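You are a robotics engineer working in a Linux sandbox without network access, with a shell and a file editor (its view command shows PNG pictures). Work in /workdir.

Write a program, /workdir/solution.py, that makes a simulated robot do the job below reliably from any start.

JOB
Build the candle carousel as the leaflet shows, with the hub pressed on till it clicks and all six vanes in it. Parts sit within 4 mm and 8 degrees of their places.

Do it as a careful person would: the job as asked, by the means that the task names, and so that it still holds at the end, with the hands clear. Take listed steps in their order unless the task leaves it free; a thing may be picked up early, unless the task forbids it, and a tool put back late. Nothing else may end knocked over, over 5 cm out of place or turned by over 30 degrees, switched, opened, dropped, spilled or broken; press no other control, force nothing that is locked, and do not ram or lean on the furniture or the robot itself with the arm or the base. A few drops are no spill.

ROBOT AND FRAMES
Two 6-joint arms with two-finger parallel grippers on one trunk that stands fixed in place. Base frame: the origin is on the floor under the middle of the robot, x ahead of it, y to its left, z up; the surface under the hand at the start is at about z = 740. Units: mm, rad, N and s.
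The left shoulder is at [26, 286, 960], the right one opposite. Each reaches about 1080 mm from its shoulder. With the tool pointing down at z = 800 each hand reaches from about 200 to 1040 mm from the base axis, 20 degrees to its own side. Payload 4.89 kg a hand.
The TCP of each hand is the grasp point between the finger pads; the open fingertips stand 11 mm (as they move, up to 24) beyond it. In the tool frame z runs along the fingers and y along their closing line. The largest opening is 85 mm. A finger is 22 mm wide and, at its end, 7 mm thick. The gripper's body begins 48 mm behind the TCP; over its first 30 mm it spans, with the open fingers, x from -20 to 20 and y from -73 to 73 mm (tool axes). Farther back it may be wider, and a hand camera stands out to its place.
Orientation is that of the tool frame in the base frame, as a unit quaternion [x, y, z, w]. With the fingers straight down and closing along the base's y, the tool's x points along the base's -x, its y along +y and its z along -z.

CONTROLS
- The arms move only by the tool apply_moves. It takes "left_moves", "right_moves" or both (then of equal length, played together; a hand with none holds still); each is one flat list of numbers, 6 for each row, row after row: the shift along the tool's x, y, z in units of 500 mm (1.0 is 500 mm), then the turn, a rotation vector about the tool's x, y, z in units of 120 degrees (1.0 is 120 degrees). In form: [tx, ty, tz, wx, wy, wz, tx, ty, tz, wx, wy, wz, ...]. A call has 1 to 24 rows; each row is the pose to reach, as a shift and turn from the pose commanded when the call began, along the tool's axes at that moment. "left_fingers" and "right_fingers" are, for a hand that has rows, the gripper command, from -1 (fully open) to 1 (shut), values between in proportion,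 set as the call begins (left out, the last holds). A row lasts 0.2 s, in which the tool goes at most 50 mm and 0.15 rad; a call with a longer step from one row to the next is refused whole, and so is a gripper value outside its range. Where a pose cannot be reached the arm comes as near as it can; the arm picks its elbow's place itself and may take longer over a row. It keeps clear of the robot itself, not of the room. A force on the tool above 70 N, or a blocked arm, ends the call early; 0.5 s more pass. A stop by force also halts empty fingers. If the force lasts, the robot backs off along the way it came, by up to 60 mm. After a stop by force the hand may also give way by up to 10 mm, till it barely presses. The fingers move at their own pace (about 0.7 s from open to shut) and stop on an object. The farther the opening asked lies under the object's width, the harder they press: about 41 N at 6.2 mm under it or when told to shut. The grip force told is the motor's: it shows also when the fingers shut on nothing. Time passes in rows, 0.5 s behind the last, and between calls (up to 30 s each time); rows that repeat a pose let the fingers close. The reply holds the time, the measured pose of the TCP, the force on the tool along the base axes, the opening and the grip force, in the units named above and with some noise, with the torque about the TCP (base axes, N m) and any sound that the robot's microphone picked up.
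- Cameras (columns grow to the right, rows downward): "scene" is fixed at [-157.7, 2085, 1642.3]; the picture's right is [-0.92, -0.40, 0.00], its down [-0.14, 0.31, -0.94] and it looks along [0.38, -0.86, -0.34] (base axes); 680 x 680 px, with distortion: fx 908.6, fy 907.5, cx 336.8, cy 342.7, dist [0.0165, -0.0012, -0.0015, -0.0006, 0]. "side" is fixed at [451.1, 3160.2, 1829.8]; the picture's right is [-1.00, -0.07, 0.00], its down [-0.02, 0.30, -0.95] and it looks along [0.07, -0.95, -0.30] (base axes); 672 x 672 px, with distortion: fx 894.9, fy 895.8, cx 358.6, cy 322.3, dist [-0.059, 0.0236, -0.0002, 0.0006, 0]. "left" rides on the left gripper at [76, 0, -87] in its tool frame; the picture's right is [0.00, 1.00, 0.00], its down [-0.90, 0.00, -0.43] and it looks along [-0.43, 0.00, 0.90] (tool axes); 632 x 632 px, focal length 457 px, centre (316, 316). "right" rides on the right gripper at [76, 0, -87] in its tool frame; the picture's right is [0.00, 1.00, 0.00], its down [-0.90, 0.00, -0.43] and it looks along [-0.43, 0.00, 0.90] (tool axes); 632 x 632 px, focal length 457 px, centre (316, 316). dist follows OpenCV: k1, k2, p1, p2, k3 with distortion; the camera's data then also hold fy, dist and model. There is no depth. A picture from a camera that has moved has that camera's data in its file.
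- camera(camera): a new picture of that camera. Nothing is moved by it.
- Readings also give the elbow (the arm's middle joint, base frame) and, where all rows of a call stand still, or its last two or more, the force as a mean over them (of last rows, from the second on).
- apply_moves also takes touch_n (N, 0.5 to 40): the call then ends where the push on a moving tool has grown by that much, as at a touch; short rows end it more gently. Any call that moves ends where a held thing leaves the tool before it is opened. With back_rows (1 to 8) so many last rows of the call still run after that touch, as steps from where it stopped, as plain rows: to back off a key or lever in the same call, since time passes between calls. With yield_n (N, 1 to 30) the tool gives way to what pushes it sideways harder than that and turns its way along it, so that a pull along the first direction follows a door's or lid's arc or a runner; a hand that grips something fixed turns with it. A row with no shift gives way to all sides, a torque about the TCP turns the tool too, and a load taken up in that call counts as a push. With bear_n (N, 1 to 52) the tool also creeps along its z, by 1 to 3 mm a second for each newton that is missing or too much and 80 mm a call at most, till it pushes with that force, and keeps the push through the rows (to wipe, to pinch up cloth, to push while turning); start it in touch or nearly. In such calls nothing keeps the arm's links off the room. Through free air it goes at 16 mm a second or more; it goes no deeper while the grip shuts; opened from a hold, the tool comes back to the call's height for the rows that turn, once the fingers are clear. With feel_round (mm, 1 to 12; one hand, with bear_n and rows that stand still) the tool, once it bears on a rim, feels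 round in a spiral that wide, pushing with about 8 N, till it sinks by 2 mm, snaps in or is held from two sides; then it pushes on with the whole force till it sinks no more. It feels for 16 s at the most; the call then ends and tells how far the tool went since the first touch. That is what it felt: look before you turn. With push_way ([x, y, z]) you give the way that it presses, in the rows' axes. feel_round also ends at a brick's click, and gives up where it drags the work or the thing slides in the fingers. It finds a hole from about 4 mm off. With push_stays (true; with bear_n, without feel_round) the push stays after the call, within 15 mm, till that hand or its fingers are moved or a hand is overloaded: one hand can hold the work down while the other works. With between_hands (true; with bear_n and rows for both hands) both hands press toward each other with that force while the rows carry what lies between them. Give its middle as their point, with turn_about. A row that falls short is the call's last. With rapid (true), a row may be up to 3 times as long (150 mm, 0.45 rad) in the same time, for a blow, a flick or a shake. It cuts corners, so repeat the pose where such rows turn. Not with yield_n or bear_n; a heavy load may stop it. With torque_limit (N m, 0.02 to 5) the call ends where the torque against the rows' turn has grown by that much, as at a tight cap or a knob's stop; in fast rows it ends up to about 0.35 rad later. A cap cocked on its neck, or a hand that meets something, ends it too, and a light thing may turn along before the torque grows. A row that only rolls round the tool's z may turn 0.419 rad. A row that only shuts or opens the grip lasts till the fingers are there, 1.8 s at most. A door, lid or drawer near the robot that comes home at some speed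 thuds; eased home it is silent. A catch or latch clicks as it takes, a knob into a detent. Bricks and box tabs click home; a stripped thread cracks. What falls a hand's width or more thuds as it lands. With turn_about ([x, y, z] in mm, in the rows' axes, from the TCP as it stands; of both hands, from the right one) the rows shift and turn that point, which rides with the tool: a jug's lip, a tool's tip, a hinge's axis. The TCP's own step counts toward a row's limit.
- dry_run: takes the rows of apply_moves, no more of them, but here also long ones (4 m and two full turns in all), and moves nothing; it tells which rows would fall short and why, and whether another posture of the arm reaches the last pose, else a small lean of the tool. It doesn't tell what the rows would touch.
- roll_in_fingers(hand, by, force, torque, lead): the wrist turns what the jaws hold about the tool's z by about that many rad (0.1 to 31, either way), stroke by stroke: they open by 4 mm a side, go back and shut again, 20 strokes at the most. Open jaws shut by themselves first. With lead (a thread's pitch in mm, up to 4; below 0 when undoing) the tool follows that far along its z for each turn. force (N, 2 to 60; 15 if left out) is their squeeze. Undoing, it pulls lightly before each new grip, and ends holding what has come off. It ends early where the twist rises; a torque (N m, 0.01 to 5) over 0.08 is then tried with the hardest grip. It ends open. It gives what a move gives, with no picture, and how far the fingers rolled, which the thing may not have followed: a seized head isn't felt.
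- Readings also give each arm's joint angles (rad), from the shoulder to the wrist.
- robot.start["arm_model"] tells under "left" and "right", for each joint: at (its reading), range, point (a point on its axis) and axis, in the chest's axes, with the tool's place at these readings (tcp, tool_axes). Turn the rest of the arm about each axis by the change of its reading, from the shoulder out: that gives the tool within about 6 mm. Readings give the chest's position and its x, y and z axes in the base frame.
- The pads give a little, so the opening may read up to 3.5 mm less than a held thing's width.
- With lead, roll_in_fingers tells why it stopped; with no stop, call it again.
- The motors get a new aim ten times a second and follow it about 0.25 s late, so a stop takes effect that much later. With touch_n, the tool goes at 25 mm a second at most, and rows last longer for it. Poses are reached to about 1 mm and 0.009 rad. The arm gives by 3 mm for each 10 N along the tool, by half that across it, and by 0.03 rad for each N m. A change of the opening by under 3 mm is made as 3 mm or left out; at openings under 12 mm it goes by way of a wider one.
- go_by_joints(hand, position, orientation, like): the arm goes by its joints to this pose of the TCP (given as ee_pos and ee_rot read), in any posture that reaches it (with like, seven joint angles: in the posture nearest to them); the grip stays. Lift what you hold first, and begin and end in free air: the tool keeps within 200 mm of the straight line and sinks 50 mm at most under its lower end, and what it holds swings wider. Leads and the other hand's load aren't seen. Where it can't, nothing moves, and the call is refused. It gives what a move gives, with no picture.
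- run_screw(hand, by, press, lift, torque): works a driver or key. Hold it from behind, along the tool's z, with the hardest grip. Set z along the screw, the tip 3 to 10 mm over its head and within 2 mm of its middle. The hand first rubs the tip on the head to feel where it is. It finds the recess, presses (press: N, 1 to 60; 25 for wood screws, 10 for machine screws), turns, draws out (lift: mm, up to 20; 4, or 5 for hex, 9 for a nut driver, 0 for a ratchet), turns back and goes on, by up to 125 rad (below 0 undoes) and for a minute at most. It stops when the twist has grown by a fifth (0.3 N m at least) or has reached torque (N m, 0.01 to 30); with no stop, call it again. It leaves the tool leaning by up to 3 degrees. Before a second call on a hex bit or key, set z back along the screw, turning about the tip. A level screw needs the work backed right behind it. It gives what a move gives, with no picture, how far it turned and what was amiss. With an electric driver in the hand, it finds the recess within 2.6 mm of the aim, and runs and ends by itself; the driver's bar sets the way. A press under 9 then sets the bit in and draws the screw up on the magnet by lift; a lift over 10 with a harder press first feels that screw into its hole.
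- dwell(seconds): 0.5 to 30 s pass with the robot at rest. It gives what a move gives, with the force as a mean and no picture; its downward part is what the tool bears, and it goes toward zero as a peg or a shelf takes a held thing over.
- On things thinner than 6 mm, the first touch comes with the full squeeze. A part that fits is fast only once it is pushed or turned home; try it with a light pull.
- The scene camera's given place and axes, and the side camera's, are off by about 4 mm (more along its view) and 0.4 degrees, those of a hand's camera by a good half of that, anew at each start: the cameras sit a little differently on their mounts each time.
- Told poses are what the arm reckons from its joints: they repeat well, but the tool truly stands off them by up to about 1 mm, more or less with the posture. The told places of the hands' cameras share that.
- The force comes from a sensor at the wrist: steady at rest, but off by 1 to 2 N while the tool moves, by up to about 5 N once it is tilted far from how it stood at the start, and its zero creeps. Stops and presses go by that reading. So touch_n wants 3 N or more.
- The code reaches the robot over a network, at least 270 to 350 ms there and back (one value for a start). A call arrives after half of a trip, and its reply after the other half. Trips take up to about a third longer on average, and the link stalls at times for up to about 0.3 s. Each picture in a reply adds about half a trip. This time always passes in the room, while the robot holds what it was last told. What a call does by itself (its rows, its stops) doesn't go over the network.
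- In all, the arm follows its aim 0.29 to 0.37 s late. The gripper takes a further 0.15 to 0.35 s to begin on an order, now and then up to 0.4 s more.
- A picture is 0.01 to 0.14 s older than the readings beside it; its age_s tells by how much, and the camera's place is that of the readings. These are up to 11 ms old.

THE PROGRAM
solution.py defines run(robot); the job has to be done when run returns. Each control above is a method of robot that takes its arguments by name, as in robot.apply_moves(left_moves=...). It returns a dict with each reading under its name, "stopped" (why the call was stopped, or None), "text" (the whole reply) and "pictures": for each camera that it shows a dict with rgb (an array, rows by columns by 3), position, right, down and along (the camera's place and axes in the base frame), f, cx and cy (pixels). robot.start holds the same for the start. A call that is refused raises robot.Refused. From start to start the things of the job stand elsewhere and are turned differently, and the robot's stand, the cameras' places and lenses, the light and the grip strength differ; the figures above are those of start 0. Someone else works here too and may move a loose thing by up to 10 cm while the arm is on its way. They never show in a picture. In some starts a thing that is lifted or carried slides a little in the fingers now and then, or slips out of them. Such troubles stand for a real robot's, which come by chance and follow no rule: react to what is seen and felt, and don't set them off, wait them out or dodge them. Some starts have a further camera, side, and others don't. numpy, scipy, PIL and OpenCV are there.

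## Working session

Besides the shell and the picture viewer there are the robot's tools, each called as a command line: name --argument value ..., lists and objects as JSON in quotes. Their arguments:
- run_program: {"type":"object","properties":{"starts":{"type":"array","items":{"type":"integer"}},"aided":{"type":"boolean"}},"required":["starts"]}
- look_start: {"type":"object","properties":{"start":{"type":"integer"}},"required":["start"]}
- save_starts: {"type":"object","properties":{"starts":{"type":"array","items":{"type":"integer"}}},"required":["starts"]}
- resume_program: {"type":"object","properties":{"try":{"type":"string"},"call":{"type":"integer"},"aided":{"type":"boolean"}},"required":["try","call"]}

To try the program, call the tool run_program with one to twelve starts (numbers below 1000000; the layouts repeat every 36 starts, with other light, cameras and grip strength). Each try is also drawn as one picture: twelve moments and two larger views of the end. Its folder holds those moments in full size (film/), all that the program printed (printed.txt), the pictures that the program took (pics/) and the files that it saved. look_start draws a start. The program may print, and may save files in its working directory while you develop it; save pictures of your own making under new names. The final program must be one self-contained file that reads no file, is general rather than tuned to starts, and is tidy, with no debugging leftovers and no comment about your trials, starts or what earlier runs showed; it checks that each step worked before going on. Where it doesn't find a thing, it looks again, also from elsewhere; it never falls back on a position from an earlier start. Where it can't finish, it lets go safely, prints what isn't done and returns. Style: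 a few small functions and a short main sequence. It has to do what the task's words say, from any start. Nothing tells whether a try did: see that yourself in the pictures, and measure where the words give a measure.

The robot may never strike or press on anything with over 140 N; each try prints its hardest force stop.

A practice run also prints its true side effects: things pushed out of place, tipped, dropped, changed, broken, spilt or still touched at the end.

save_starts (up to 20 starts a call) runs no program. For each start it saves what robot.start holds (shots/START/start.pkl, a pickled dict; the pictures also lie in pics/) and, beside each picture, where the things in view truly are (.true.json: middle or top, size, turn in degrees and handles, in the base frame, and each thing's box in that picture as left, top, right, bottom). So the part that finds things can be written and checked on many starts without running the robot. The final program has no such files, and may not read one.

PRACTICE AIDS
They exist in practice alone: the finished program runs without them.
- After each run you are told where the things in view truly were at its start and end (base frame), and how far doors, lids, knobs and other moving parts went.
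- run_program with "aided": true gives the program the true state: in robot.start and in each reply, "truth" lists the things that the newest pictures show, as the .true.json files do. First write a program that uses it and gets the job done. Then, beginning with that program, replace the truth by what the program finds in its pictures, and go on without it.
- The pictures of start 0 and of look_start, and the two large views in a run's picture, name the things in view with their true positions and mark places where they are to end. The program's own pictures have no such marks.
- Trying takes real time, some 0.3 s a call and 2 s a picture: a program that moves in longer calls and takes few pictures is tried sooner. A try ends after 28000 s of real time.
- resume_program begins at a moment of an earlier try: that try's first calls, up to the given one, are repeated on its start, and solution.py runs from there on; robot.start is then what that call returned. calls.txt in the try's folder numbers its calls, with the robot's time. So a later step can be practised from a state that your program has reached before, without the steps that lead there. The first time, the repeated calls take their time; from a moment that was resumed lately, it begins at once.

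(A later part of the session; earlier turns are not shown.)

```bash
cd /workdir && cat src/a_geom.py src/b_shapes.py
```

```text
"""Builds the candle carousel: turntable, figures, candles, posts, yoke, hub and vanes.

The parts are found by colour and fitted by their edges in the hand cameras. Each one is gripped in a way that
suits both where it lies and where it goes, measured again in the fingers, lowered by touch and then checked.
Lengths are in mm, forces in N; poses are 4 x 4 matrices in the robot's base frame.
"""
import collections
import contextlib
import functools
import itertools
import re

import cv2
import numpy as np
from scipy.spatial import ConvexHull, cKDTree
from scipy.spatial.transform import Rotation

TABLE = 740.0
UP = np.array([0.0, 0.0, 1.0])
SIDES = ("left", "right")
inv, norm = np.linalg.inv, np.linalg.norm
random = np.random.default_rng(0)


# ---------------------------------------------------------------- poses

def pose(position=(0, 0, 0), axes=np.eye(3)):
    matrix = np.eye(4)
    matrix[:3, :3], matrix[:3, 3] = axes, position
    return matrix


def shift(x=0.0, y=0.0, z=0.0):
    return pose((x, y, z))


def turn(axis, degrees):
    i, j = {"x": (1, 2), "y": (2, 0), "z": (0, 1)}[axis]
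    matrix, cos, sin = np.eye(4), np.cos(np.radians(degrees)), np.sin(np.radians(degrees))
    matrix[i, i], matrix[i, j], matrix[j, i], matrix[j, j] = cos, -sin, sin, cos
    return matrix


def twist(step):
    """The pose of a shift followed by a rotation vector."""
    return pose(step[:3], Rotation.from_rotvec(step[3:]).as_matrix())


def untwist(matrix):
    return np.r_[matrix[:3, 3], Rotation.from_matrix(matrix[:3, :3]).as_rotvec()]


def apply(matrix, points):
    return np.asarray(points) @ matrix[:3, :3].T + matrix[:3, 3]


def unit(vectors):
    return vectors / (norm(vectors, axis=-1, keepdims=True) + 1e-9)


def offset(a, b):
    """How far apart two poses are."""
    return norm((a - b)[:3, 3])


def heading(vector):
    return np.degrees(np.arctan2(vector[1], vector[0]))


def angle(a, b):
    return np.degrees(np.arccos(np.clip(unit(a) @ unit(b), -1, 1)))


def around(count, radius, first=0.0):
    """Poses evenly spread on a circle, their x axes pointing outward."""
    return [turn("z", first + 360 * i / count) @ shift(radius) for i in range(count)]


# ---------------------------------------------------------------- shapes of the parts

# Shades of each colour: the logarithms of red over green, blue over green and brightness, less those of the table.
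SHADES = {
    "table": [(0, 0, 0), (0.05, 0.04, 0.4), (0, 0, -0.7), (-0.07, -0.05, -0.2)],
    "green": [(-0.42, -0.3, -0.55), (-0.25, -0.18, -0.3)],
    "red": [(1.15, 0.08, -0.3), (0.7, 0.13, 0.1), (0.48, 0.14, 0.25), (1.0, -0.1, -0.5)],
    "wood": [(0.33, -0.18, 0.1), (0.26, -0.07, 0.4), (0.37, -0.3, -0.4)],
    "brown": [(0.55, -0.14, -0.1), (0.43, -0.03, 0.1), (0.58, -0.3, -0.6)],
    "brass": [(0.42, -0.6, -0.1), (0.65, -1.2, -0.8)],
    "white": [(0.17, 0.14, 0.5), (0.2, 0.08, 0.6)],
    "black": [(0.15, 0.15, -0.6), (0.2, 0.1, -1.6)],
}
COLOURS = list(SHADES)
WOOD, WHITE, UNKNOWN = COLOURS.index("wood"), COLOURS.index("white"), len(COLOURS)


def level(outline, z, at=np.eye(4)):
    return apply(at, np.c_[outline, np.full(len(outline), z)])


def circle(radius, count=None, first=0.0):
    count = count or (24 if radius < 16 else 64)
    angles = np.radians(first) + np.arange(count) * 2 * np.pi / count
    return radius * np.c_[np.cos(angles), np.sin(angles)]


def oblong(x0, x1, y0, y1):
    return np.array([[x0, y0], [x1, y0], [x1, y1], [x0, y1]], float)


def square(half):
    return oblong(-half, half, -half, half)


def lathe(colour, profile, at=np.eye(4)):
    """A turned piece from (radius, height) pairs."""
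    count = len(circle(max(radius for radius, _ in profile)))
    return colour, np.array([level(circle(radius, count), z, at) for radius, z in profile])


def ball(colour, radius, z):
    return lathe(colour, circle(radius, 16, -56.25)[:6] + (0, z))


def prism(colour, outline, z0, z1, at=np.eye(4)):
    return colour, np.array([level(outline, z0, at), level(outline, z1, at)])


def mirrored(half):
    """A closed outline from its half below the x axis."""
    return np.array(half + [(x, -y) for x, y in reversed(half)], float)


def mixed(rows):
    """The rows in an order in which any first few are an even sample of them all."""
    return rows[np.argsort(np.arange(len(rows)) * 0.618034 % 1)]


Solid = collections.namedtuple("Solid", "planes corners centre radius")


class Shape:
    """Pieces, each a colour and a stack of outlines, and the rims of the holes in them."""

    def __init__(self, pieces, holes=(), spacing=2.5):
        self.solids, edges, skin = [], [], []
        for colour, rings in pieces:
            faces = self.face_normals(rings)
            after = np.roll(rings, -1, axis=1)
            edges += [self.sample(rings, after, faces[:-1], faces[1:], spacing),
                      self.sample(rings[:-1], rings[1:], faces[1:-1], np.roll(faces[1:-1], 1, axis=1), spacing)]
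            skin.append(self.cover(rings, faces, COLOURS.index(colour), 1.4 * spacing))
            self.solids += [self.convex(np.vstack(pair)) for pair in zip(rings, rings[1:])
                            if norm(pair[0].mean(0) - pair[1].mean(0)) > 0.9]
        for rim in holes:
            faces = np.tile(UP, (len(rim), 1))
            edges.append(self.sample(rim, np.roll(rim, -1, axis=0), faces, -faces, 0.6 * spacing))
        self.edges, self.skin = mixed(np.vstack(edges)), mixed(np.vstack(skin))
        self.points, self.colours = self.skin[:, :3], self.skin[:, 6].astype(int)
        self.corners = np.vstack([solid.corners for solid in self.solids])
        self.centre = (self.corners.min(0) + self.corners.max(0)) / 2
        self.radius = norm(self.corners - self.centre, axis=1).max()

    def distance(self, points):
        """How far each point is from the shape, negative inside; beside an edge it comes out a little short."""
        return np.min([(points @ planes[:, :3].T + planes[:, 3]).max(1) for planes, *_ in self.solids], axis=0)

    @staticmethod
    def face_normals(rings):
        after = np.roll(rings, -1, axis=1)
        walls = unit(np.cross(after[1:] - rings[:-1], rings[1:] - after[:-1]))
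        cap = np.broadcast_to(unit(rings[-1].mean(0) - rings[0].mean(0)), rings[:1].shape)
        return np.vstack([-cap, walls, cap])

    @staticmethod
    def sample(starts, ends, faces, others, spacing):
        """Rows of point, direction and the normals of the two faces that meet there."""
        starts, ends, faces, others = (a.reshape(-1, 3) for a in (starts, ends, faces, others))
        total = np.r_[0, np.cumsum(norm(ends - starts, axis=1))]
        places = np.arange(spacing / 2, total[-1], spacing)
        i = np.searchsorted(total, places) - 1
        along = unit(ends - starts)[i]
        return np.hstack([starts[i] + along * (places - total[i])[:, None], along, faces[i], others[i]])

    @staticmethod
    def cover(rings, faces, colour, spacing):
        """Rows of point, normal and colour all over the surface."""
        ends = np.broadcast_to(rings.mean(1, keepdims=True), rings.shape)
        rings = np.vstack([ends[:1], rings, ends[-1:]])
        after, rows = np.roll(rings, -1, axis=1), []
        across = int(norm(after - rings, axis=2).max() / spacing) + 2
        for k in range(len(rings) - 1):
            along = int(norm(rings[k + 1] - rings[k], axis=1).max() / spacing) + 2
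            s, t = np.meshgrid(np.linspace(0, 1, 2 * across)[:-1], np.linspace(0, 1, 2 * along))
            s, t = s.reshape(-1, 1, 1), t.reshape(-1, 1, 1)
            points = (1 - t) * ((1 - s) * rings[k] + s * after[k]) + t * ((1 - s) * rings[k + 1] + s * after[k + 1])
            rows.append(np.dstack([points, np.broadcast_to(faces[k], points.shape)]).reshape(-1, 6))
        rows = random.permutation(np.vstack(rows))
        rows = rows[np.unique(np.round(rows[:, :3] / spacing), axis=0, return_index=True)[1]]
        return np.c_[rows, np.full(len(rows), colour)]

    @staticmethod
    def convex(corners):
        centre = corners.mean(0)
        planes = np.unique(ConvexHull(corners).equations.round(4), axis=0)
        return Solid(planes, corners, centre, norm(corners - centre, axis=1).max())


CUPS, POST_HOLES, POCKETS, SOCKETS = around(4, 80), around(4, 80, 45), around(3, 36), around(6, 20)
RACK_SLOTS = [shift(x, y) for x in (-28, 28) for y in (-82.5, -27.5, 27.5, 82.5)]
TRAY_SLOTS = [shift(-15, y) for y in range(-115, 116, 46)]
ALONG_X, ALONG_Y = (pose(axes=np.roll(np.eye(3), i, axis=0)) for i in (1, 2))
FOOT = lathe("wood", [(10.2, 0), (11, 0.8), (11, 15.5)])
YOKE_BAR = mirrored([(-93, -7), (-88, -12), (88, -12), (93, -7)])

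SHAPES = {
    "base": Shape(
        [prism("brown", square(20), 0, 8), prism("brown", circle(106, 8, 22.5), 8, 28),
         lathe("brass", [(15, 28), (15, 36)])]
        + [lathe("brass", [(13.7, 28), (13.7, 29.7), (9.8, 29.7), (9.8, 44)], at) for at in CUPS],
        [level(circle(4.4), 36)] + [level(circle(7.4), 44, at) for at in CUPS]
        + [level(circle(5.4), 28, at) for at in POST_HOLES]),
    "turntable": Shape(
        [lathe("wood", [(3, 0), (4, 1), (4, 24.5)]), lathe("red", [(55, 24.5), (55, 34.5)]),
         lathe("wood", [(6, 34.5), (6, 158), (4, 158), (4, 173), (3, 174)])],
        [level(circle(12), 34.5, at) for at in POCKETS]),
    "snowman": Shape(
        [FOOT, ball("white", 12.9, 26.6), ball("white", 9.5, 45.6), lathe("red", [(7.6, 37.2), (7.6, 39)]),
         lathe("black", [(9.5, 53.6), (9.5, 55.4), (5.9, 55.4), (5.9, 63.3), (5.2, 64)])], spacing=2.0),
    "tree": Shape([FOOT, lathe("green", [(14, 19), (8.5, 33), (12, 33), (6.3, 46), (9, 46), (0.9, 63)])], spacing=2.0),
    "candle": Shape([lathe("red", [(6.2, 0), (7, 0.8), (7, 61.5), (1.5, 69)])]),
    "post": Shape(
        [lathe("wood", [(4, 0), (5, 1), (5, 14), (9, 14), (9, 27.5), (6, 32), (8.5, 37), (6.5, 43), (8.1, 60),
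                        (8.1, 83), (6.5, 100), (8.5, 106), (6, 111), (9, 115.5), (9, 129), (5, 129), (5, 142),
                        (4, 143)])]),
    "yoke": Shape(
        [prism("brown", YOKE_BAR, 0, 12, turn("z", yaw)) for yaw in (0, 90)],
        [level(circle(7), 12)] + [level(circle(6.05), 12, at) for at in CUPS]),
    "hub": Shape(
        [lathe("red", [(29, 0), (29, 18)])],
        [level(circle(4.2), 18)] + [level(square(4.3), 18, at) for at in SOCKETS]),
    "vane": Shape(
        [prism("wood", oblong(-6, 38, -6, 6), 0, 12), prism("wood", square(4), -14, 0),
         prism("wood", mirrored([(30, -7), (95, -20), (104, -12)]), -1.2, 1.2, shift(z=6) @ turn("x", 35))],
        spacing=2.0),
    "rack": Shape([prism("wood", oblong(-48, 48, -110, 110), 0, 22)]),
    "tray": Shape([prism("wood", oblong(-35, 35, -135, 135), 0, 22)], [level(square(4.4), 22, at) for at in TRAY_SLOTS]),
    "block": Shape([prism("wood", square(35), 0, 28)], [level(circle(4.4), 28)]),
    "leaflet": Shape([prism("white", oblong(0, 297, -210, 210), -8, 0, turn("y", -60))], spacing=6.0),
}

MOUNT = shift(75.7, 0, -87.4) @ turn("y", -25.49) @ turn("z", 90)


def fingertip(gap):
    """How far the fingertips stand beyond the tool's point."""
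    return np.sqrt(57.15 ** 2 - (gap / 2 - 5.3) ** 2) - 32.75


@functools.cache
def gripper(gap):
    """The fingers and the palm in the tool's frame."""
    y, z = gap / 2, fingertip(gap)
    back = [(y + 7, z - 37), (y + 14.5, z - 37), (y + 14.5, z - 7), (y + 7, z - 7)]
    links = [(10, -92), (65, -92), (65 + y / 4, -70), (y + 32, z - 45), (y + 17, z - 37), (y + 1, z - 37), (10, -48)]
    finger = [(oblong(y, y + 7, z - 37, z), 11), (back, 9), (links, 19)]
    return Shape([prism("black", oblong(-40, 40, -100, -48), -20, 20, ALONG_X)]
                 + [prism("black", edge, -half, half, turn("z", yaw) @ ALONG_X) for edge, half in finger for yaw in (0, 180)],
                 spacing=6.0)


@functools.cache
def crate(shape):
    """The box around a shape."""
    (x0, y0, z0), (x1, y1, z1) = shape.corners.min(0), shape.corners.max(0)
    return Shape([prism("wood", oblong(x0, x1, y0, y1), z0, z1)], spacing=8.0)


HOUSING = Shape([("black", np.array([level(circle(radius, 8), z) for radius, z in ((42, -250), (42, -99), (21, -80))])),
                 prism("black", oblong(-57, -20, -19, 19), -120, -81),
                 prism("black", [(-82, 68), (-93, 100), (-116, 92), (-128, 30), (-114, 30)], -17, 17, ALONG_Y)],
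                spacing=8.0)
```

```bash
cd /workdir && cat src/c_vision.py src/d_search.py
```

```text
# ---------------------------------------------------------------- seeing

class Thing:
    """Something on the table as last seen. It rides along with its holder: another thing, or a hand."""

    def __init__(self, kind, at, shape=None):
        self.kind, self.shape, self.holder, self.local, self.done = kind, shape or SHAPES[kind], None, at, False

    @property
    def at(self):
        return self.holder.at @ self.local if self.holder else self.local

    @at.setter
    def at(self, at):
        self.local = inv(self.holder.at) @ at if self.holder else at

    @property
    def centre(self):
        return apply(self.at, self.shape.centre)

    @property
    def points(self):
        return apply(self.at, self.shape.points)

    def distance(self, points):
        return self.shape.distance(apply(inv(self.at), points))

    def pass_to(self, holder):
        at, self.holder = self.at, holder
        self.at = at


class View:
    """A picture of a hand's camera."""

    def __init__(self, picture, hand):
        self.hand, self.rgb, self.gap = hand, picture["rgb"], round(hand.gap)
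        self.told = pose(picture["position"], np.c_[picture["right"], picture["down"], picture["along"]])
        self.focal, self.middle = picture["f"], np.array([picture["cx"], picture["cy"]]) - 0.5
        mix = np.float32([[0.33, 0.33, 0.33], [0.9, -0.9, 0], [0.3, 0.3, -0.6]])
        self.channels = cv2.GaussianBlur(cv2.transform(self.rgb.astype(np.float32), mix), (0, 0), 0.7)
        self.labels = label_colours(self.rgb)
        self.labels[self.silhouette(Thing("fingers", self.told @ inv(MOUNT), gripper(self.gap)))] = UNKNOWN

    @property
    def camera(self):
        return self.told @ self.hand.mount_error

    @property
    def matrix(self):
        lens = np.array([[self.focal, 0, self.middle[0]], [0, self.focal, self.middle[1]], [0, 0, 1]])
        return lens @ inv(self.camera)[:3]

    def project(self, points):
        matrix = self.matrix
        scaled = points @ matrix[:, :3].T + matrix[:, 3]
        return scaled[..., :2] / np.maximum(scaled[..., 2:], 1)

    def silhouette(self, thing):
        mask = np.zeros(self.rgb.shape[:2], np.uint8)
        for solid in thing.shape.solids:
            corners = apply(thing.at, solid.corners)
            if apply(inv(self.camera), corners)[:, 2].min() > 1:
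                cv2.fillConvexPoly(mask, cv2.convexHull(self.project(corners).round().astype(np.int32)), 1)
        return cv2.dilate(mask, np.ones((5, 5))) > 0

    def label_at(self, points):
        pixels = self.project(points).round().astype(int)
        inside = ((pixels > 3) & (pixels < np.array(self.labels.shape[::-1]) - 4)).all(1)
        return np.where(inside, self.labels[pixels[:, 1] * inside, pixels[:, 0] * inside], UNKNOWN)

    def sees(self, points, things, itself=None):
        """Which of the points are in the picture and hidden neither by the fingers nor by the things."""
        seen, eye = self.label_at(points) != UNKNOWN, self.camera[:3, 3]
        for thing in things:
            i, back = np.flatnonzero(seen), inv(thing.at)
            seen[i] = ~hidden(thing.shape, apply(back, eye), apply(back, points[i]), thing is itself)
        return seen


def label_colours(rgb):
    """The number of the nearest colour for each pixel, after balancing the picture on the green of the table."""
    red, green, blue = np.log(cv2.pyrDown(rgb).reshape(-1, 3).T + np.float32(4))
    tones = np.c_[red - green, blue - green, (red + green + blue) / 3]
    table = tones[(abs(red + blue - 2 * green + 0.38) < 0.15) & (abs(red - blue - 0.05) < 0.25) & (green > 4)]
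    tones -= np.median(np.vstack([table[::10], np.tile([-0.14, -0.22, 4.75], (50, 1))]), axis=0)
    weights = np.float32([1, 1, 0.13])
    shades = np.vstack(list(SHADES.values()), dtype=np.float32) * weights
    nearest = np.argmax((tones * weights) @ shades.T - (shades ** 2).sum(1) / 2, axis=1)
    labels = np.repeat(np.arange(UNKNOWN, dtype=np.uint8), [len(each) for each in SHADES.values()])[nearest]
    return cv2.resize(labels.reshape((len(rgb) + 1) // 2, -1), rgb.shape[1::-1], interpolation=cv2.INTER_NEAREST)


def passes(rays, centre, radius):
    """Which rays from the origin come within the radius of the centre."""
    t = np.clip(rays @ centre / (rays * rays).sum(1), 0, 1)
    return norm(rays * t[:, None] - centre, axis=1) < radius


def hidden(shape, eye, points, own):
    """Which points the shape hides from the eye; its own points count as hidden only from well inside it."""
    rays, result = points - eye, np.zeros(len(points), bool)
    if not passes(rays, shape.centre - eye, shape.radius + 1).any():
        return result
    for planes, _, centre, radius in shape.solids:
        i = np.flatnonzero(passes(rays, centre - eye, radius + 1) & ~result)
        height = planes[:, :3] @ eye + planes[:, 3] + (0.2 if own else -0.3)
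        rate = rays[i] @ planes[:, :3].T + 1e-9
        t = -height / rate
        result[i] = np.where(rate < 0, t, 0).max(1) < np.minimum(np.where(rate > 0, t, 1).min(1), 0.995)
    return result


def outline(thing, view, others, most=260):
    """Points and directions, in the thing's frame, of its visible creases and silhouette."""
    edges = thing.shape.edges
    toward = unit(apply(inv(thing.at), view.camera[:3, 3]) - edges[:, :3])
    first, second = (edges[:, 6:9] * toward).sum(1), (edges[:, 9:] * toward).sum(1)
    crease = (edges[:, 6:9] * edges[:, 9:]).sum(1) < 0.5
    edges = edges[(first * second < 0) | (crease & (first > 0))][:3 * most]
    edges = edges[view.sees(apply(thing.at, edges[:, :3]), others + [thing], thing)][:most]
    return edges[:, :3], edges[:, 3:6]


def edge_peaks(view, pixels, normals, reach, count=4):
    """Offsets and strengths of the clearest edges that cross each normal within reach."""
    steps = np.arange(-reach - 1.5, reach + 1.6, 0.5)
    along = normals[:, ::-1] * [1, -1]
    profile = 0
    for side in (-1.5, 0, 1.5):
        grid = ((pixels + side * along)[:, None] + normals[:, None] * steps[:, None]).astype(np.float32)
        profile = profile + cv2.remap(view.channels, grid, None, cv2.INTER_CUBIC, borderMode=cv2.BORDER_REPLICATE) / 3
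    slope = norm(profile[:, 4:] - profile[:, :-4], axis=2)
    before, peak, after = slope[:, :-2], slope[:, 1:-1], slope[:, 2:]
    offsets = steps[3:-3] + 0.25 * (before - after) / np.minimum(before - 2 * peak + after, -1e-6)
    contrast = peak / (profile[:, 3:-3, 0] + 30)
    strong = np.clip(3 * peak / (cv2.dilate(peak, np.ones((1, 15))) + 1e-6) - 1, 0, 1)
    strength = np.where((peak > before) & (peak >= after), strong * contrast ** 2 / (contrast ** 2 + 0.07 ** 2), 0)
    best = np.argsort(-strength, axis=1)[:, :count]
    return np.clip(np.take_along_axis(offsets, best, 1), -reach, reach), np.take_along_axis(strength, best, 1)


def measure(thing, view, edges, frame, reach):
    """Edge peaks beside the outline, and how it moves with a twist of the thing in the frame or of the camera."""
    points = apply(thing.at, edges[0])
    pixels, camera = view.project(points), view.camera
    along = unit(view.project(points + 0.1 * edges[1] @ thing.at[:3, :3].T) - pixels)
    normals = along[:, ::-1] * [1, -1]
    local = apply(inv(camera), points)
    pull = np.c_[normals, -(normals * local[:, :2]).sum(1) / local[:, 2]] * view.focal / local[:, 2:]
    inside = pull @ camera[:3, :3].T @ frame[:3, :3]
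    by_thing = np.c_[inside, np.cross(apply(inv(frame), points), inside)]
    return (*edge_peaks(view, pixels, normals, reach), by_thing, -np.c_[pull, np.cross(local, pull)])


def solve(offsets, strengths, jacobian, spread, done, reach, noise=1.5):
    """The step that best lays an outline on the edge peaks; `done` was already stepped away from the prior."""
    def kernel(steps, width):
        return strengths * np.exp(-0.5 * ((offsets - (steps @ jacobian.T)[..., None]) / width) ** 2)

    information = jacobian.T @ jacobian / len(jacobian) / (reach / 2.5) ** 2 + np.diag(spread ** -2.0)
    steps = random.multivariate_normal(np.zeros(len(spread)), inv(information), 300 if reach > 5 else 1)
    steps[0] = 0
    steps = steps[np.argsort(-kernel(steps, max(reach / 6, 1)).max(2).sum(1))[:5]]
    for width in np.geomspace(max(reach / 4, 1.2), 0.7, 8):
        weights = kernel(steps, width)
        weights /= weights.sum(2, keepdims=True) + 0.15
        scale = (noise * width / 0.7) ** -2
        steps = np.array([np.linalg.solve(scale * (jacobian.T * w.sum(1)) @ jacobian + np.diag(spread ** -2.0),
                                          scale * jacobian.T @ (w * offsets).sum(1) - done / spread ** 2)
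                          for w in weights])
    merits = kernel(steps, 0.9).max(2).sum(1) - 2 * (((steps + done) / spread) ** 2).sum(1)
    best = np.argmax(merits)
    return steps[best], kernel(steps[best], 0.9).max(1)


def fit(thing, views, others, spread, frame=None, reach=12):
    """Moves the thing onto its edges, within the spread (mm and degrees, in the frame). Returns the share matched."""
    spread, done, matched = np.r_[spread[:3], np.radians(spread[3:])], np.zeros(6), np.zeros(1)
    frame = pose(thing.centre) if frame is None else frame
    for reach in (reach, 4, 3):
        outlines = [(view, outline(thing, view, others)) for view in views]
        data = [measure(thing, view, edges, frame, reach) for view, edges in outlines if len(edges[0]) > 8]
        if not data:
            return 0.0
        offsets, strengths, jacobian, _ = map(np.vstack, zip(*data))
        step, matched = solve(offsets, strengths, jacobian, spread, done, reach)
        thing.at, done = frame @ twist(step) @ inv(frame) @ thing.at, done + step
    return matched.mean()


def colour_share(thing, views, others, unseen=np.zeros(2)):
    """The share of the thing's visible skin that has its colours in the pictures; `unseen` counts in with it.

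    Wood may be over-exposed, so white partly counts for it.
    """
    skin = thing.shape.skin[:240]
    points, normals, hits = apply(thing.at, skin[:, :3]), skin[:, 3:6] @ thing.at[:3, :3].T, [unseen]
    for view in views:
        i = np.flatnonzero((unit(view.camera[:3, 3] - points) * normals).sum(1) > 0.4)
        i = i[view.sees(points[i], others + [thing], thing)]
        shown, own = view.label_at(points[i]), skin[i, 6]
        hits.append((shown == own) + 0.6 * (shown == WHITE) * (own == WOOD))
    return np.concatenate(hits).mean()


def calibrate(hands, things, views):
    """Finds how each camera sits on its hand, together with the places of flat things that several views show."""
    spread = np.r_[np.tile([2.5, 2.5, 2.5, 0.005, 0.005, 0.005], len(hands)), np.tile([5, 5, 0.1], len(things))]
    done = np.zeros(len(spread))
    for reach in (14, 10, 6, 4, 3):
        data = []
        for (k, thing), view in itertools.product(enumerate(things), views):
            edges = outline(thing, view, [other for other in things if other is not thing], 120)
            if len(edges[0]) > 8:
                offsets, strengths, by_thing, by_camera = measure(thing, view, edges, pose(thing.centre), reach)
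                jacobian = np.zeros((len(offsets), len(spread)))
                jacobian[:, 6 * hands.index(view.hand) + np.arange(6)] = by_camera
                jacobian[:, 6 * len(hands) + 3 * k + np.arange(3)] = by_thing[:, [0, 1, 5]]
                data.append((offsets, strengths, jacobian))
        step, matched = solve(*map(np.vstack, zip(*data)), spread, done, reach)
        for hand, change in zip(hands, step[:6 * len(hands)].reshape(-1, 6)):
            hand.mount_error = hand.mount_error @ twist(change)
        for thing, (x, y, yaw) in zip(things, step[6 * len(hands):].reshape(-1, 3)):
            thing.at = pose(thing.centre) @ twist([x, y, 0, 0, 0, yaw]) @ pose(-thing.centre) @ thing.at
        done += step
    return matched.mean()


# ---------------------------------------------------------------- searching

CELL, STENCIL_TOP, SURE = 4.0, 100, 0.3
WHOLE_TABLE, FAR_SIDE = ((340, -700), (1130, 720)), ((850, -400), (1150, 400))
# How many there are, the least match that counts as seen, the turn after which one looks the same, the roll and
# pitch in which it can rest if it is not upright, and the heights over the table at which it can rest.
Kind = collections.namedtuple("Kind", "count least period rests floors", defaults=[(), (0,)])
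LYING = [(0, 90)]
KINDS = {
    "leaflet": Kind(1, 0.1, 360), "base": Kind(1, 0.18, 90), "rack": Kind(1, 0.18, 180), "tray": Kind(1, 0.18, 180),
    "yoke": Kind(1, 0.22, 90), "turntable": Kind(1, 0.4, 120, [(0, 25), (0, 110)], (0, 8)),
    "block": Kind(1, 0.4, 90), "hub": Kind(1, 0.4, 60), "candle": Kind(4, 0.4, 1, LYING),
    "post": Kind(4, 0.28, 1, LYING), "snowman": Kind(1, 0.28, 1, LYING), "tree": Kind(2, 0.28, 1, LYING),
    "vane": Kind(6, 0.4, 360, [(-81, -5), (92, -6), (-44, 8), (0, 7), (124, 0), (163, 0)], (0, 11)),
}
LOOK_ALIKES = {"base": around(8, 0)[:2], "turntable": around(18, 0)[:6], "hub": around(18, 0)[:3],
               "vane": [np.eye(4), shift(z=12) @ turn("x", 180)],
               "rack": [shift(y=y) for y in range(-21, 22, 7)],
               "tray": [shift(y=y) @ at for y in range(-21, 22, 7) for at in around(2, 0)]}
HIGH_FLOORS = (12, 25, 38, 51)
SLOTS = {"candle": ("rack", [shift(z=6) @ at for at in RACK_SLOTS]),
         "post": ("rack", [shift(z=8) @ at for at in RACK_SLOTS]),
         "vane": ("tray", [shift(z=22) @ at @ turn("x", -3) for at in TRAY_SLOTS])}
# What each part goes into, its seats there, and how far it sinks from the first possible touch.
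SEATS = {
    "turntable": ("base", [shift(z=16)], 20),
    "snowman": ("turntable", [shift(z=28.5) @ at for at in POCKETS], 6),
    "tree": ("turntable", [shift(z=28.5) @ at for at in POCKETS], 6),
    "candle": ("base", [shift(z=29.7) @ at for at in CUPS], 14.3),
    "post": ("base", [shift(z=14) @ at for at in POST_HOLES], 14),
    "yoke": ("base", [shift(z=143) @ turn("z", 45)], 45),
    "hub": ("turntable", [shift(z=158)], 16),
    "vane": ("hub", [at @ shift(0.5, 0, 18) for at in SOCKETS], 14),
}


def stances(kind):
    """The poses in which a thing of this kind can rest on the floor z = 0, its centre over the origin."""
    shape = SHAPES[kind]
    for roll, pitch in [(0, 0)] * (kind != "vane") + list(KINDS[kind].rests):
        at = turn("y", pitch) @ turn("x", roll)
        at = shift(*-apply(at, shape.centre)[:2], -apply(at, shape.corners)[:, 2].min()) @ at
        span = 40 if kind == "leaflet" else 360 if roll or pitch else KINDS[kind].period
        yield at, np.arange(-span / 2, span / 2, min(15, 450 / shape.radius))


def stencil(shape, at):
    """Points on a resting shape that vote for their colour, and points around it that vote against it."""
    points = np.c_[apply(at, shape.points), shape.colours][shape.skin[:, 3:6] @ at[2, :3] > -0.3]
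    low = points[points[:, 2] < STENCIL_TOP]
    beside = mixed(np.vstack([low[:400] + [x, y, 0, 0] for x, y in circle(9, 12)]))
    on, off = low[:90], beside[cKDTree(points[:, :2]).query(beside[:, :2])[0] > 5][:60]
    votes = np.vstack([on, off])
    return votes[:, :3], votes[:, 3].astype(int), np.repeat([1 / len(on), -1 / len(off)], [len(on), len(off)])


def unexplained(view, things):
    """The view's colours, unknown wherever they belong to one of the things."""
    labels = view.labels.copy()
    for thing in things:
        own = np.isin(np.arange(UNKNOWN + 1), thing.shape.colours) | (thing.kind == "leaflet")
        labels[view.silhouette(thing) & own[labels]] = UNKNOWN
    return labels


def colour_volume(views, things, corner, size, colours):
    """For each colour and each cell of a box, the share of the views that show this colour there."""
    volume, known = np.zeros((len(colours), *size), np.float32), np.full(size, 0.4, np.float32)
    for view in views:
        labels, matrix = unexplained(view, things), view.matrix @ pose(corner, CELL * np.eye(3))
        layers = np.dstack([cv2.warpPerspective(
            labels, np.c_[matrix[:, 1], matrix[:, 0], matrix[:, 3] + z * matrix[:, 2]], (size[1], size[0]),
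            flags=cv2.INTER_NEAREST | cv2.WARP_INVERSE_MAP, borderValue=UNKNOWN) for z in range(size[2])])
        known += layers != UNKNOWN
        volume += layers == colours[:, None, None, None]
    return volume / known


def guesses(kind, views, things, area, floors):
    """Likely poses of a thing of this kind, with its centre in the area (two corners); the likeliest first."""
    shape, found = SHAPES[kind], []
    rests = [(shift(z=floor) @ at, yaws) for at, yaws in stances(kind) for floor in floors]
    border, colours = int(shape.radius / CELL) + 5, np.unique(shape.colours)
    corner = np.r_[np.array(area[0]) - border * CELL, TABLE]
    height = min(max(apply(at, shape.corners)[:, 2].max() for at, _ in rests), STENCIL_TOP)
    size = np.r_[np.subtract(area[1], area[0]) / CELL + 2 * border, height / CELL + 2].astype(int)
    volume = colour_volume(views, things, corner, size, colours)
    for at, yaws in rests:
        points, own, weights = stencil(shape, at)
        own = np.searchsorted(colours, own)
        main = np.bincount(own).argmax()
        layer = cv2.blur(volume[main, :, :, int(np.median(points[own == main, 2]) / CELL)], (3, 3))
        near = cv2.dilate(layer, np.ones((3, 3)), iterations=1 + int(norm(points[own == main, :2].mean(0)) / CELL))
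        cells = np.argwhere(near[border:-border, border:-border] > 0.15) + border
        steps = np.array([apply(turn("z", yaw), points) / CELL for yaw in yaws]).round().astype(int)
        offsets = ((own * size[0] + steps[..., 0]) * size[1] + steps[..., 1]) * size[2] + steps[..., 2]
        starts = cells @ [size[1] * size[2], size[2]]
        scores = np.array([volume.ravel()[starts[:, None] + each] @ weights for each in offsets])
        for _ in range(3 * scores.any()):
            i, j = np.unravel_index(scores.argmax(), scores.shape)
            found.append((scores[i, j], pose(corner + np.r_[cells[j], 0] * CELL) @ turn("z", yaws[i]) @ at))
            scores[np.ix_(abs((yaws - yaws[i] + 180) % 360 - 180) < 50, norm(cells - cells[j], axis=1) < 8)] = 0
    return [at for score, at in sorted(found, key=lambda each: -each[0]) if score > 0.15]


def best_views(thing, views, count=5):
    points = apply(thing.at, thing.shape.points[:40])
    return sorted(views, key=lambda view: -(view.label_at(points) != UNKNOWN).mean()
                  / norm(view.camera[:3, 3] - thing.centre))[:count]


def put_on_table(thing):
    """Sets a thing that is about on the table exactly on it, and upright if it is nearly so."""
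    at = thing.at
    if angle(at[:3, 2], UP) < 3:
        at = pose(thing.centre) @ turn("z", heading(at[:, 0])) @ pose(-thing.shape.centre)
    height = apply(at, thing.shape.corners)[:, 2].min() - TABLE
    if abs(height) < 2.5:
        thing.at = shift(z=-height) @ at


def settle(thing, views, others, spread, frame=None, reach=12):
    """Fits the thing to the views and notes how well edges and colours then agree.

    Colour counts less in a single close view, where the hand casts its shadow.
    """
    views = best_views(thing, views)
    if not thing.holder:
        put_on_table(thing)
    edges = fit(thing, views, others, spread, frame, reach)
    thing.match = edges * colour_share(thing, views, others) ** (1 if len(views) > 1 else 0.5)
    return thing.match


def refit(thing, poses, views, others, spread, frame=None):
    """Fits the thing from each of the poses and keeps the best fit. Returns its match."""
    fits = []
    for thing.at in poses:
        fits.append((settle(thing, views, others, spread, frame, max(12, 2.4 * spread[0])), thing.at))
    thing.match, thing.at = max(fits, key=lambda each: each[0], default=(0, thing.at))
    return thing.match


def search(kind, views, things, area, floors):
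    """The best fitting thing of this kind that isn't among the things yet, or None."""
    thing = Thing(kind, np.eye(4))
    slack, lean = max(5, thing.shape.radius / 14), 6 if KINDS[kind].rests else 0.2
    refit(thing, guesses(kind, views, things, area, floors)[:6], views, things, (slack, slack, lean, lean, lean, 8))
    if thing.match and kind in LOOK_ALIKES:
        twins = [Thing(kind, thing.at @ at) for at in LOOK_ALIKES[kind]]
        sunk = [sum((other.distance(twin.points[:300]) < -2).sum() for other in things) for twin in twins]
        poses = [twin.at for twin, count in zip(twins, sunk) if count < min(sunk) + 4]
        refit(thing, poses, views, things, (3, 3, lean, lean, lean, 10))
    put_on_table(thing)
    return thing if thing.match >= KINDS[kind].least else None


def of_kind(things, *kinds):
    return [thing for thing in things if thing.kind in kinds]


def lacking(kind, things):
    return KINDS[kind].count - len(of_kind(things, kind))


def riders(holder, things):
    """The things in or on the holder, and those on them."""
    return [rider for thing in things if thing.holder is holder for rider in [thing] + riders(thing, things)]


def fill_slots(kind, name, slots, views, things):
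    """Adds the parts of this kind that show in the free slots of the named holder."""
    for holder, slot in itertools.product(of_kind(things, name), slots):
        thing = Thing(kind, holder.at @ slot)
        poses = [thing.at @ at for at in LOOK_ALIKES[kind]] if kind in ("turntable", "hub") else [thing.at]
        free = lacking(kind, things) and all(offset(thing.at, other.at) > 10 for other in things)
        if free and refit(thing, poses, views, things, (1, 1, 0.5, 1.5, 1.5, 2 * len(poses))) >= KINDS[kind].least:
            thing.pass_to(holder)
            things.append(thing)


def take_stock(kinds, views, things, area=WHOLE_TABLE):
    """Adds to the things what is still missing of these kinds and shows in the views."""
    for kind in kinds:
        for name, slots, *_ in (table[kind] for table in (SLOTS, SEATS) if kind in table):
            fill_slots(kind, name, slots, views, things)
        for floors in [KINDS[kind].floors] + [HIGH_FLOORS] * (kind in SEATS):
            while lacking(kind, things) and (thing := search(kind, views, things, area, floors)):
                things.append(thing)


def follow_spin(turntable, views, things, most=180):
    """Turns the turntable, which spins freely, to where the things on it show in the views."""
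    skin = np.vstack([np.c_[apply(inv(turntable.at), thing.points[:100]), thing.shape.colours[:100]]
                      for thing in [turntable] + riders(turntable, things)])
    poses = [turntable.at @ turn("z", yaw) for yaw in np.linspace(-most, most, 181)]
    hits = [sum((view.label_at(apply(at, skin[:, :3])) == skin[:, 3]).sum() for view in views) for at in poses]
    turntable.at = poses[np.argmax(hits)]


def is_there(thing, views, things):
    """Whether a thing still shows where it was. A part that was put in counts as there while it is hidden."""
    others = [other for other in things if other is not thing]
    if thing.kind == "turntable" and thing.done and riders(thing, things):
        follow_spin(thing, views, things)
    if thing.done:
        return colour_share(thing, best_views(thing, views), others, np.ones(20)) > 0.35
    return thing.kind == "leaflet" or settle(thing, views, others, (3, 3, 0.7, 1, 1, 4)) > SURE
```

```bash
cd /workdir && cat dev_solution.py wrap.py t_drop.py; cat build.sh; ls; ls runs 2>/dev/null | tail -5
```

```text
import sys; sys.path.insert(0,'/workdir')
from wrap import run
"""Development wrapper: logs, overlays, checkpoints."""
import os,sys,pickle,time,glob,json,traceback
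G={}
exec(open('/workdir/dev.py').read(),G)
np=G['np'];show=G['show'];inv=G['inv'];untwist=G['untwist']
S=dict(calls=0,clock=0,n=0,bench=None,drawn=[])
OPT=json.load(open('/workdir/opt.json')) if os.path.exists('/workdir/opt.json') else {}
F=open('log.txt','w') if os.path.basename(os.getcwd())!='workdir' else sys.stdout
def log(*a): print(f"[{S['calls']} {S['clock']:.0f}s]",*a,file=F,flush=True)
def fmt(v,n=1): return '('+' '.join(f'{x:.{n}f}' for x in v)+')'
class Proxy:
    def __init__(s,r): s.r=r;s.start=r.start;s.Refused=r.Refused
    def __getattr__(s,name):
        f=getattr(s.r,name)
        def call(**k):
            r=f(**k);S['calls']+=1;S['clock']=r.get('clock',S['clock'])
            if name!='camera':
                sides=[x for x in ('left','right') if x+'_moves' in k]
                o={a:(round(b,2) if isinstance(b,float) else b) for a,b in k.items() if not a.endswith('moves') and a!='push_way'}
                extra=[l for l in r['text'].split('\n') if not l.startswith(('left_','right_','clock','chest','time','stops so far','head pan')) and 'joints allow' not in l]
                log('  ',name if name!='apply_moves' else 'mv',''.join(x[0] for x in sides),len(k[sides[0]+'_moves'])//6 if sides else '',o or '',*[fmt(r[x+'_ee_pos'])+' F'+fmt(r[x+'_force'])+f" gap {r[x+'_finger_gap']}" for x in sides[:1]],'STOP' if r['stopped'] else '',' | '.join(extra).replace('the force on the tool changed by as much as was asked; the commanded pose now lies on the row\'s line, as far along as the tool got','touch')[:400])
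            return r
        return call
def hook(name,before=None,after=None):
    f=G[name]
    def g(*a,**k):
        x=before(*a,**k) if before else None
        r=f(*a,**k)
        if after: after(r,x,*a,**k)
        return r
    G[name]=g
def settled(r,old,thing,views,others,spread,frame=None,reach=12):
    if len(views)>2 or S.get('quiet'): return
    fr=G['pose'](thing.centre) if frame is None else frame
    d=untwist(inv(fr)@thing.at@inv(old)@fr)*[1,1,1,57.3,57.3,57.3]
    S['n']+=1
    log(f"  fit#{S['n']}",thing.kind,f'{thing.match:.2f}','' if r else 'LOW','d',fmt(d),'at',fmt(show(thing.at)))
    if OPT.get('draw',1):
        try: G['cv2'].imwrite(f"fit{S['n']:03d}.jpg",G['draw'](views[0],[thing],1.0,others=others+[thing],box=(0,0,632,632))[:,:,::-1])
        except Exception as e: log('draw',e)
_co=G['check_on']
def check_on(b,t,view,spread,frame=None):
    old=t.at.copy();S['quiet']=1
    try: _co(b,t,view,spread,frame)
    finally: S['quiet']=0;settled(t.match>G['SURE'],old,t,[view],b.around(view.hand,t),spread,frame)
G['check_on']=check_on
_ml=G['measure_load']
def measure_load(b,view):
    p=view.hand.load;old=p.at.copy();S['quiet']=1;t0=time.process_time()
    try: _ml(b,view)
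    finally:
        S['quiet']=0;o=b.around(view.hand,p);keep=p.at.copy()
        p.match=G['fit'](p,[view],o,(.01,.01,.01,.01,.01,.01),reach=3)*G['colour_share'](p,[view],o)**.5;p.at=keep
        settled(p.match>.3,old,p,[view],o,None,view.hand.at@G['shift'](z=14))
G['measure_load']=measure_load
def dump(b):
    T=b.things;ix=lambda h:None if h is None else T.index(h) if h in T else h.side if hasattr(h,'side') else None
    return dict(things=[(t.kind,t.local if ix(t.holder) is not None else t.at,ix(t.holder),t.done) for t in T],mounts=[h.mount_error for h in b.hands],clicked=b.clicked)
def restore(b,d):
    b.things[:]=[G['Thing'](k,l) for k,l,h,done in d['things']]
    for t,(k,l,h,done) in zip(b.things,d['things']): t.holder=None if h is None else b.things[h];t.done=done
    for h,m in zip(b.hands,d['mounts']): h.mount_error=m
    b.clicked=d.get('clicked',any(t.kind=='hub' and t.done for t in b.things))
def checkpoint(b,kinds,*a):
    S['bench']=b;log('== install',kinds);pickle.dump(dump(b),open(f"state{S['calls']+S.get('base',0)}.pkl",'wb'))
    if kinds[0]==OPT.get('stop'): raise SystemExit
hook('install',checkpoint)
def planned(r,t0,part,*a):
    gn=lambda g:f"w{g.width} {fmt(show(g.tool),0)}"
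    log('plan',part.kind,fmt(show(part.at)),f'{time.process_time()-t0:.1f}s',*([f"{x.hand.side} {gn(x.grip)} cost {x.cost:.1f};" for x in r[:2]] if r else ['NONE']))
hook('plan_direct',lambda *a:time.process_time(),planned);hook('plan_hand_over',lambda *a:time.process_time(),planned)
def bearings(r,x,b,*a,**k): log('found',len(b.things),'done',sum(t.done for t in b.things),[(t.kind,fmt(show(t.at),0),round(float(t.match),2)) for t in b.things if x and not any(t is u for u in x)],[k for k in G['KINDS'] if len(G['of_kind'](b.things,k))<G['KINDS'][k].count],*[fmt(untwist(h.mount_error)*[1,1,1,1e3,1e3,1e3]) for h in b.hands])
hook('look_around',lambda b,*a,**k:list(b.things),bearings)
def surveyed(views,x,b,v):
    pickle.dump((dump(b),[(u.hand.side,dict(rgb=u.rgb,position=u.told[:3,3],right=u.told[:3,0],down=u.told[:3,1],along=u.told[:3,2],f=u.focal,cx=u.middle[0]+.5,cy=u.middle[1]+.5),u.gap) for u in views]),open(f"survey{S['calls']+S.get('base',0)}.pkl",'wb'))
hook('survey',None,surveyed)
hook('turn_hub',lambda b,v,r,d:log('== turn',d,r.hand.side))
_play=G['Bench'].play
DROPS=[tuple(d) for d in OPT.get('drops',{}).get(os.getcwd().split('start')[-1],[])];PICKS={}
def picked(r,x,b,part,reach):
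    PICKS[part.kind]=PICKS.get(part.kind,0)+1
    S['drop']=next((d for d in DROPS if d[:2]==(part.kind,PICKS[part.kind])),None)
hook('pick_up',None,picked)
def play(b,paths,*a,**k):
    if S.get('drop') and len(paths)==1 and next(iter(paths)).load:
        (h,p),=paths.items();n=min(S.pop('drop')[2],len(p)-1)
        if n: _play(b,{h:p[:n]},*a,**k)
        log('== TEST DROP',h.load.kind,fmt(show(h.load.at)))
        _play(b,{h:[h.at]},gap=h.gap+5);_play(b,{h:[h.at]},gap=0)
        paths={h:p[n:]}
    r=_play(b,paths,*a,**k)
    if len(paths)==1 and not r:
        (h,p),=paths.items();log('     err',fmt((h.at-p[-1])[:3,3],2),fmt(untwist(h.at@inv(p[-1]))[3:]*57.3,2))
    return r
G['Bench'].play=play
_T=G['Trouble'].__init__
def trouble(s,*a):
    Exception.__init__(s,*a);log('TROUBLE',*a);S['troubles']=S.get('troubles',0)+1
    if S['troubles']>OPT.get('troubles',99): print('TROUBLE',*a);raise SystemExit
G['Trouble'].__init__=trouble
def run(robot):
    t0=time.time()
    if OPT.get('resume'):
        robot.start=robot.dwell(seconds=0.5)
        S['base']=int(OPT['resume'].split('state')[1][:-4])+1
        la=G['look_around'];G['look_around']=lambda b,v,**k:la(b,v,**k) if v else restore(b,pickle.load(open(OPT['resume'],'rb')))
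    try: G['run'](Proxy(robot))
    except SystemExit: pass
    except G['Trouble'] as e: print('TROUBLE',e)
    except Exception: log(traceback.format_exc());print(traceback.format_exc()[-600:])
    b=S['bench']
    if b: print('done',sum(t.done for t in b.things),'real',round(time.time()-t0))
"""t_drop.py KIND N [seed]: drop the next part of that kind anywhere, then plan the recovery offline"""
from t_sim import *
import re
kind,N=sys.argv[1],int(sys.argv[2]);R=np.random.default_rng(int((sys.argv[3:] or [0])[0]));ok=0;res=[]
states=[]
for f in glob.glob('runs/018_*/log.txt'):
    for c,k in re.findall(r'\[(\d+) \d+s\] == install \((.*)\)',open(f).read()):
        if kind in k: states.append(f.replace('log.txt',f'state{c}.pkl'))
states.sort()
for n in range(N):
    f=states[R.integers(len(states))];T,H=load_state(f)
    loose=[t for t in of_kind(T,kind) if not t.done]
    if not loose: continue
    t=loose[R.integers(len(loose))];t.pass_to(None);O=[o for o in T if o is not t];base,=of_kind(T,'base');room=Room(O,-1e9);home=t.centre
    S=list(stances(kind));si=R.integers(len(S))
    while True:
        p=home+(base.centre-home)*R.uniform(0,1.1)+R.normal(0,50,3)
        t.at=shift(p[0],p[1],TABLE)@turn('z',R.uniform(0,360))@S[si][0]
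        if room.distance(t.shape,t.at,5)>1 and min(o.distance(t.points).min() for o in O)>1 and t.points[:,0].min()>430: break
    start=t.at.copy();b=Fake(T);kinds=next(k for k in STEPS if kind in k);b.travelling=False
    try:
        for i in range(14):
            if missing(b,kinds):
                try: G['install'](b,kinds)
                except Trouble as e:
                    if 'open' not in str(e) or b.out.count('SETDOWN')>3: raise
                    free_hands(b)
        good=not missing(b,kinds)
    except Trouble as e: good=False;b.out.append(str(e)[:22])
    gapto=Room(O,-1e9).distance(t.shape,start,60)
    res.append(good)
    if not good or any('TIGHT' in o or 'NOWAY' in o for o in b.out):
        print(kind,n,'OK' if good else 'FAIL',f[9:],'stance',si,show(start).round(),'base',base.centre[:2].round(),f'r {norm((apply(start,t.shape.centre)-base.centre)[:2]):.0f} gap {gapto:.0f}',*[o for o in b.out if not re.match(r'(va|H\d|\w\w[LR])',o)],flush=True)
        pickle.dump((f,T.index(t),start),open(f'v/drop_{kind}{n}.pkl','wb'))
print(kind,sum(res),'of',len(res))
#!/bin/sh
cd /workdir && cat src/[a-z]_*.py | python3 -c "import sys; print(sys.stdin.read().rstrip())" > ${1:-solution.py}
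__pycache__
build.sh
cal005.npy
calib0.py
dev.py
dev_solution.py
dims.py
ed.py
explib.py
fits.py
ins.py
lg.py
mont.py
montage.py
nud.py
opt.json
pics
rect.py
runs
scan.py
shots
solution.py
src
st.py
start0
t_colour.py
t_conf.py
t_dbg.py
t_drop.py
t_fig.py
t_find.py
t_free.py
t_hub.py
t_lab.py
t_leaf.py
t_models.py
t_off.py
t_plan.py
t_ray.py
t_route.py
t_seated.py
t_show.py
t_sim.py
t_tmp.py
t_tmp2.py
t_top.py
t_two.py
v
wrap.py
021_start107
021_start108
021_start109
021_start110
021_start127
```

```bash
cd /workdir && cat lg.py; grep -n "tree\|TROUBLE\|DROP" runs/021_start100/log.txt | cut -c1-220 | head -70
```

```text
import sys,re
"""lg.py RUN [before] [after] [pattern]: log lines around troubles"""
L=[re.sub(r"'(left|right)_fingers'","f",l.rstrip()).replace("'touch_n'","t").replace('    ',' ').replace('stopped in row','row').replace(' (right hand)','').replace(' (left hand)','') for l in map(lambda l:re.sub(r"head pan, tilt: \[.*?\]( \| )?","",l),open(f'/workdir/runs/{sys.argv[1]}/log.txt'))]
b,a=(int(x) for x in (sys.argv[2:4] or (6,1)));pat=sys.argv[4] if len(sys.argv)>4 else 'TROUBLE|Error'
hit=[i for i,l in enumerate(L) if re.search(pat,l)];last=-1
for i in sorted({j for i in hit for j in range(max(i-b,0),min(i+a+1,len(L)))}):
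    if i!=last+1: print('..')
    print(L[i][:230]);last=i
43:[36 87s] == install ('snowman', 'tree')
77:[54 126s] == install ('snowman', 'tree')
78:[54 126s] plan tree (589.4 -401.4 739.2 0.0 0.0 0.4) 1.5s right w24 (-6 0 49 180 22 180) cost 3.1; right w24 (-6 0 49 180 22 180) cost 2.3;
81:[56 134s]   fit#21 tree 0.75  d (0.9 0.0 0.5 0.2 1.0 0.3) at (589.8 -401.3 739.8 0.2 1.0 0.7)
88:[60 141s]   fit#22 tree 0.75  d (0.4 0.6 -1.4 0.0 0.3 -0.1) at (588.8 -400.8 801.0 0.2 1.3 0.7)
89:[60 141s] == TEST DROP tree (588.8 -400.8 801.0 0.2 1.3 0.7)
92:[62 146s] TROUBLE the tree slipped out of the fingers
100:[81 171s] found 25 done 2 [('tree', '(575 -387 759 179 78 -42)', 0.7)] [] (1.3 1.1 1.0 -0.8 -4.4 4.2) (-0.6 0.8 -0.6 0.8 -1.0 -2.4)
101:[81 171s] == install ('snowman', 'tree')
102:[81 171s] plan tree (574.7 -387.1 758.6 179.0 78.1 -42.4) 0.7s right w24 (-17 0 43 180 60 180) cost 14.4; right w24 (-17 0 43 180 60 180) cost 4.8;
107:[84 186s]   fit#23 tree 0.59  d (-0.5 -0.3 0.2 0.3 0.4 0.1) at (574.3 -387.3 758.5 178.8 78.5 -42.5)
114:[88 194s]   fit#24 tree 0.57  d (1.2 0.4 3.8 -0.2 1.3 0.1) at (576.5 -389.6 817.3 179.2 77.4 -42.5)
117:[90 201s] TROUBLE the tree slipped out of the fingers
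125:[109 227s] found 25 done 2 [('tree', '(945 -34 758 -175 78 -132)', 0.63)] [] (1.3 1.1 1.0 -0.8 -4.4 4.2) (-0.6 0.8 -0.6 0.8 -1.0 -2.4)
126:[109 227s] == install ('snowman', 'tree')
127:[109 227s] plan tree (496.3 -273.3 740.7 -0.3 -0.4 -2.8) 0.9s left w24 (-7 0 52 180 22 180) cost 3.0; left w24 (-7 0 52 180 22 180) cost 2.6;
133:[113 244s]   fit#25 tree 0.71  d (0.8 -0.1 -1.5 0.6 1.2 0.5) at (496.4 -273.0 739.2 0.3 0.9 -2.3)
140:[117 251s]   fit#26 tree 0.65  d (-0.6 0.1 -0.4 -0.2 1.1 0.1) at (495.6 -272.8 799.9 0.6 2.3 -2.3)
143:[119 257s]   fit#27 tree 0.71  d (0.1 0.0 0.0 0.0 -0.3 0.0) at (757.6 71.0 815.8 -0.0 -0.1 -36.7)
147:[121 260s]   fit#29 tree 0.72  d (0.0 0.0 -0.0 0.0 0.1 -0.0) at (758.0 70.0 797.5 -0.1 0.0 -37.7)
151:[123 262s]   fit#31 tree 0.72  d (0.0 -0.0 -0.0 0.0 -0.0 -0.0) at (758.9 69.9 792.1 -0.3 -0.4 -37.1)
159:[127 268s]   fit#34 tree 0.71  d (-0.0 -0.1 2.0 0.0 -0.0 -0.5) at (758.5 69.9 784.9 -0.0 -0.3 -38.5)
160:[127 268s] == install ('snowman', 'tree')
161:[127 268s] plan tree (944.7 -33.6 758.4 -175.1 78.4 -131.7) 0.2s NONE
162:[127 268s] TROUBLE no way was found to fetch a tree
171:[146 295s] == install ('snowman', 'tree')
172:[146 295s] plan tree (944.5 -33.6 758.2 -175.4 78.1 -132.1) 0.2s NONE
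173:[146 295s] TROUBLE no way was found to fetch a tree
182:[165 325s] == install ('snowman', 'tree')
183:[165 325s] plan tree (944.7 -33.8 758.2 -175.3 78.2 -132.0) 0.2s NONE
184:[165 325s] TROUBLE no way was found to fetch a tree
192:[184 358s] found 25 done 3 [('rack', '(695 -226 740 0 0 -13)', 0.69), ('tray', '(572 384 740 0 0 1)', 0.72), ('yoke', '(747 322 740 0 0 45)', 0.74), ('block', '(565 -130 740 0 0 0)', 0.85), ('hub', '(592 592 740 0 0 
193:[184 358s] == install ('snowman', 'tree')
194:[184 358s] plan tree (943.8 -33.4 750.1 1.1 86.2 42.4) 0.1s NONE
195:[184 358s] TROUBLE no way was found to fetch a tree
203:[203 401s] found 25 done 3 [('tree', '(945 -34 759 -178 78 -135)', 0.57)] [] (1.3 1.1 1.0 -0.8 -4.4 4.2) (-0.6 0.8 -0.6 0.8 -1.0 -2.4)
204:[203 401s] == install ('snowman', 'tree')
205:[203 401s] plan tree (944.7 -33.7 758.8 -177.8 77.6 -134.6) 0.1s NONE
206:[203 401s] TROUBLE no way was found to fetch a tree
214:[222 434s] found 25 done 3 [('rack', '(695 -226 740 0 0 -13)', 0.73), ('tray', '(572 384 740 0 0 1)', 0.8), ('yoke', '(747 322 740 0 0 -45)', 0.75), ('block', '(565 -130 740 0 0 0)', 0.87), ('hub', '(593 592 740 0 0 
215:[222 434s] == install ('snowman', 'tree')
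216:[222 434s] plan tree (944.9 -33.5 758.6 -177.1 78.0 -133.5) 0.1s NONE
217:[222 434s] TROUBLE no way was found to fetch a tree
226:[241 477s] == install ('snowman', 'tree')
227:[241 477s] plan tree (944.8 -33.6 757.9 -177.3 78.0 -133.9) 0.2s NONE
228:[241 477s] TROUBLE no way was found to fetch a tree
```

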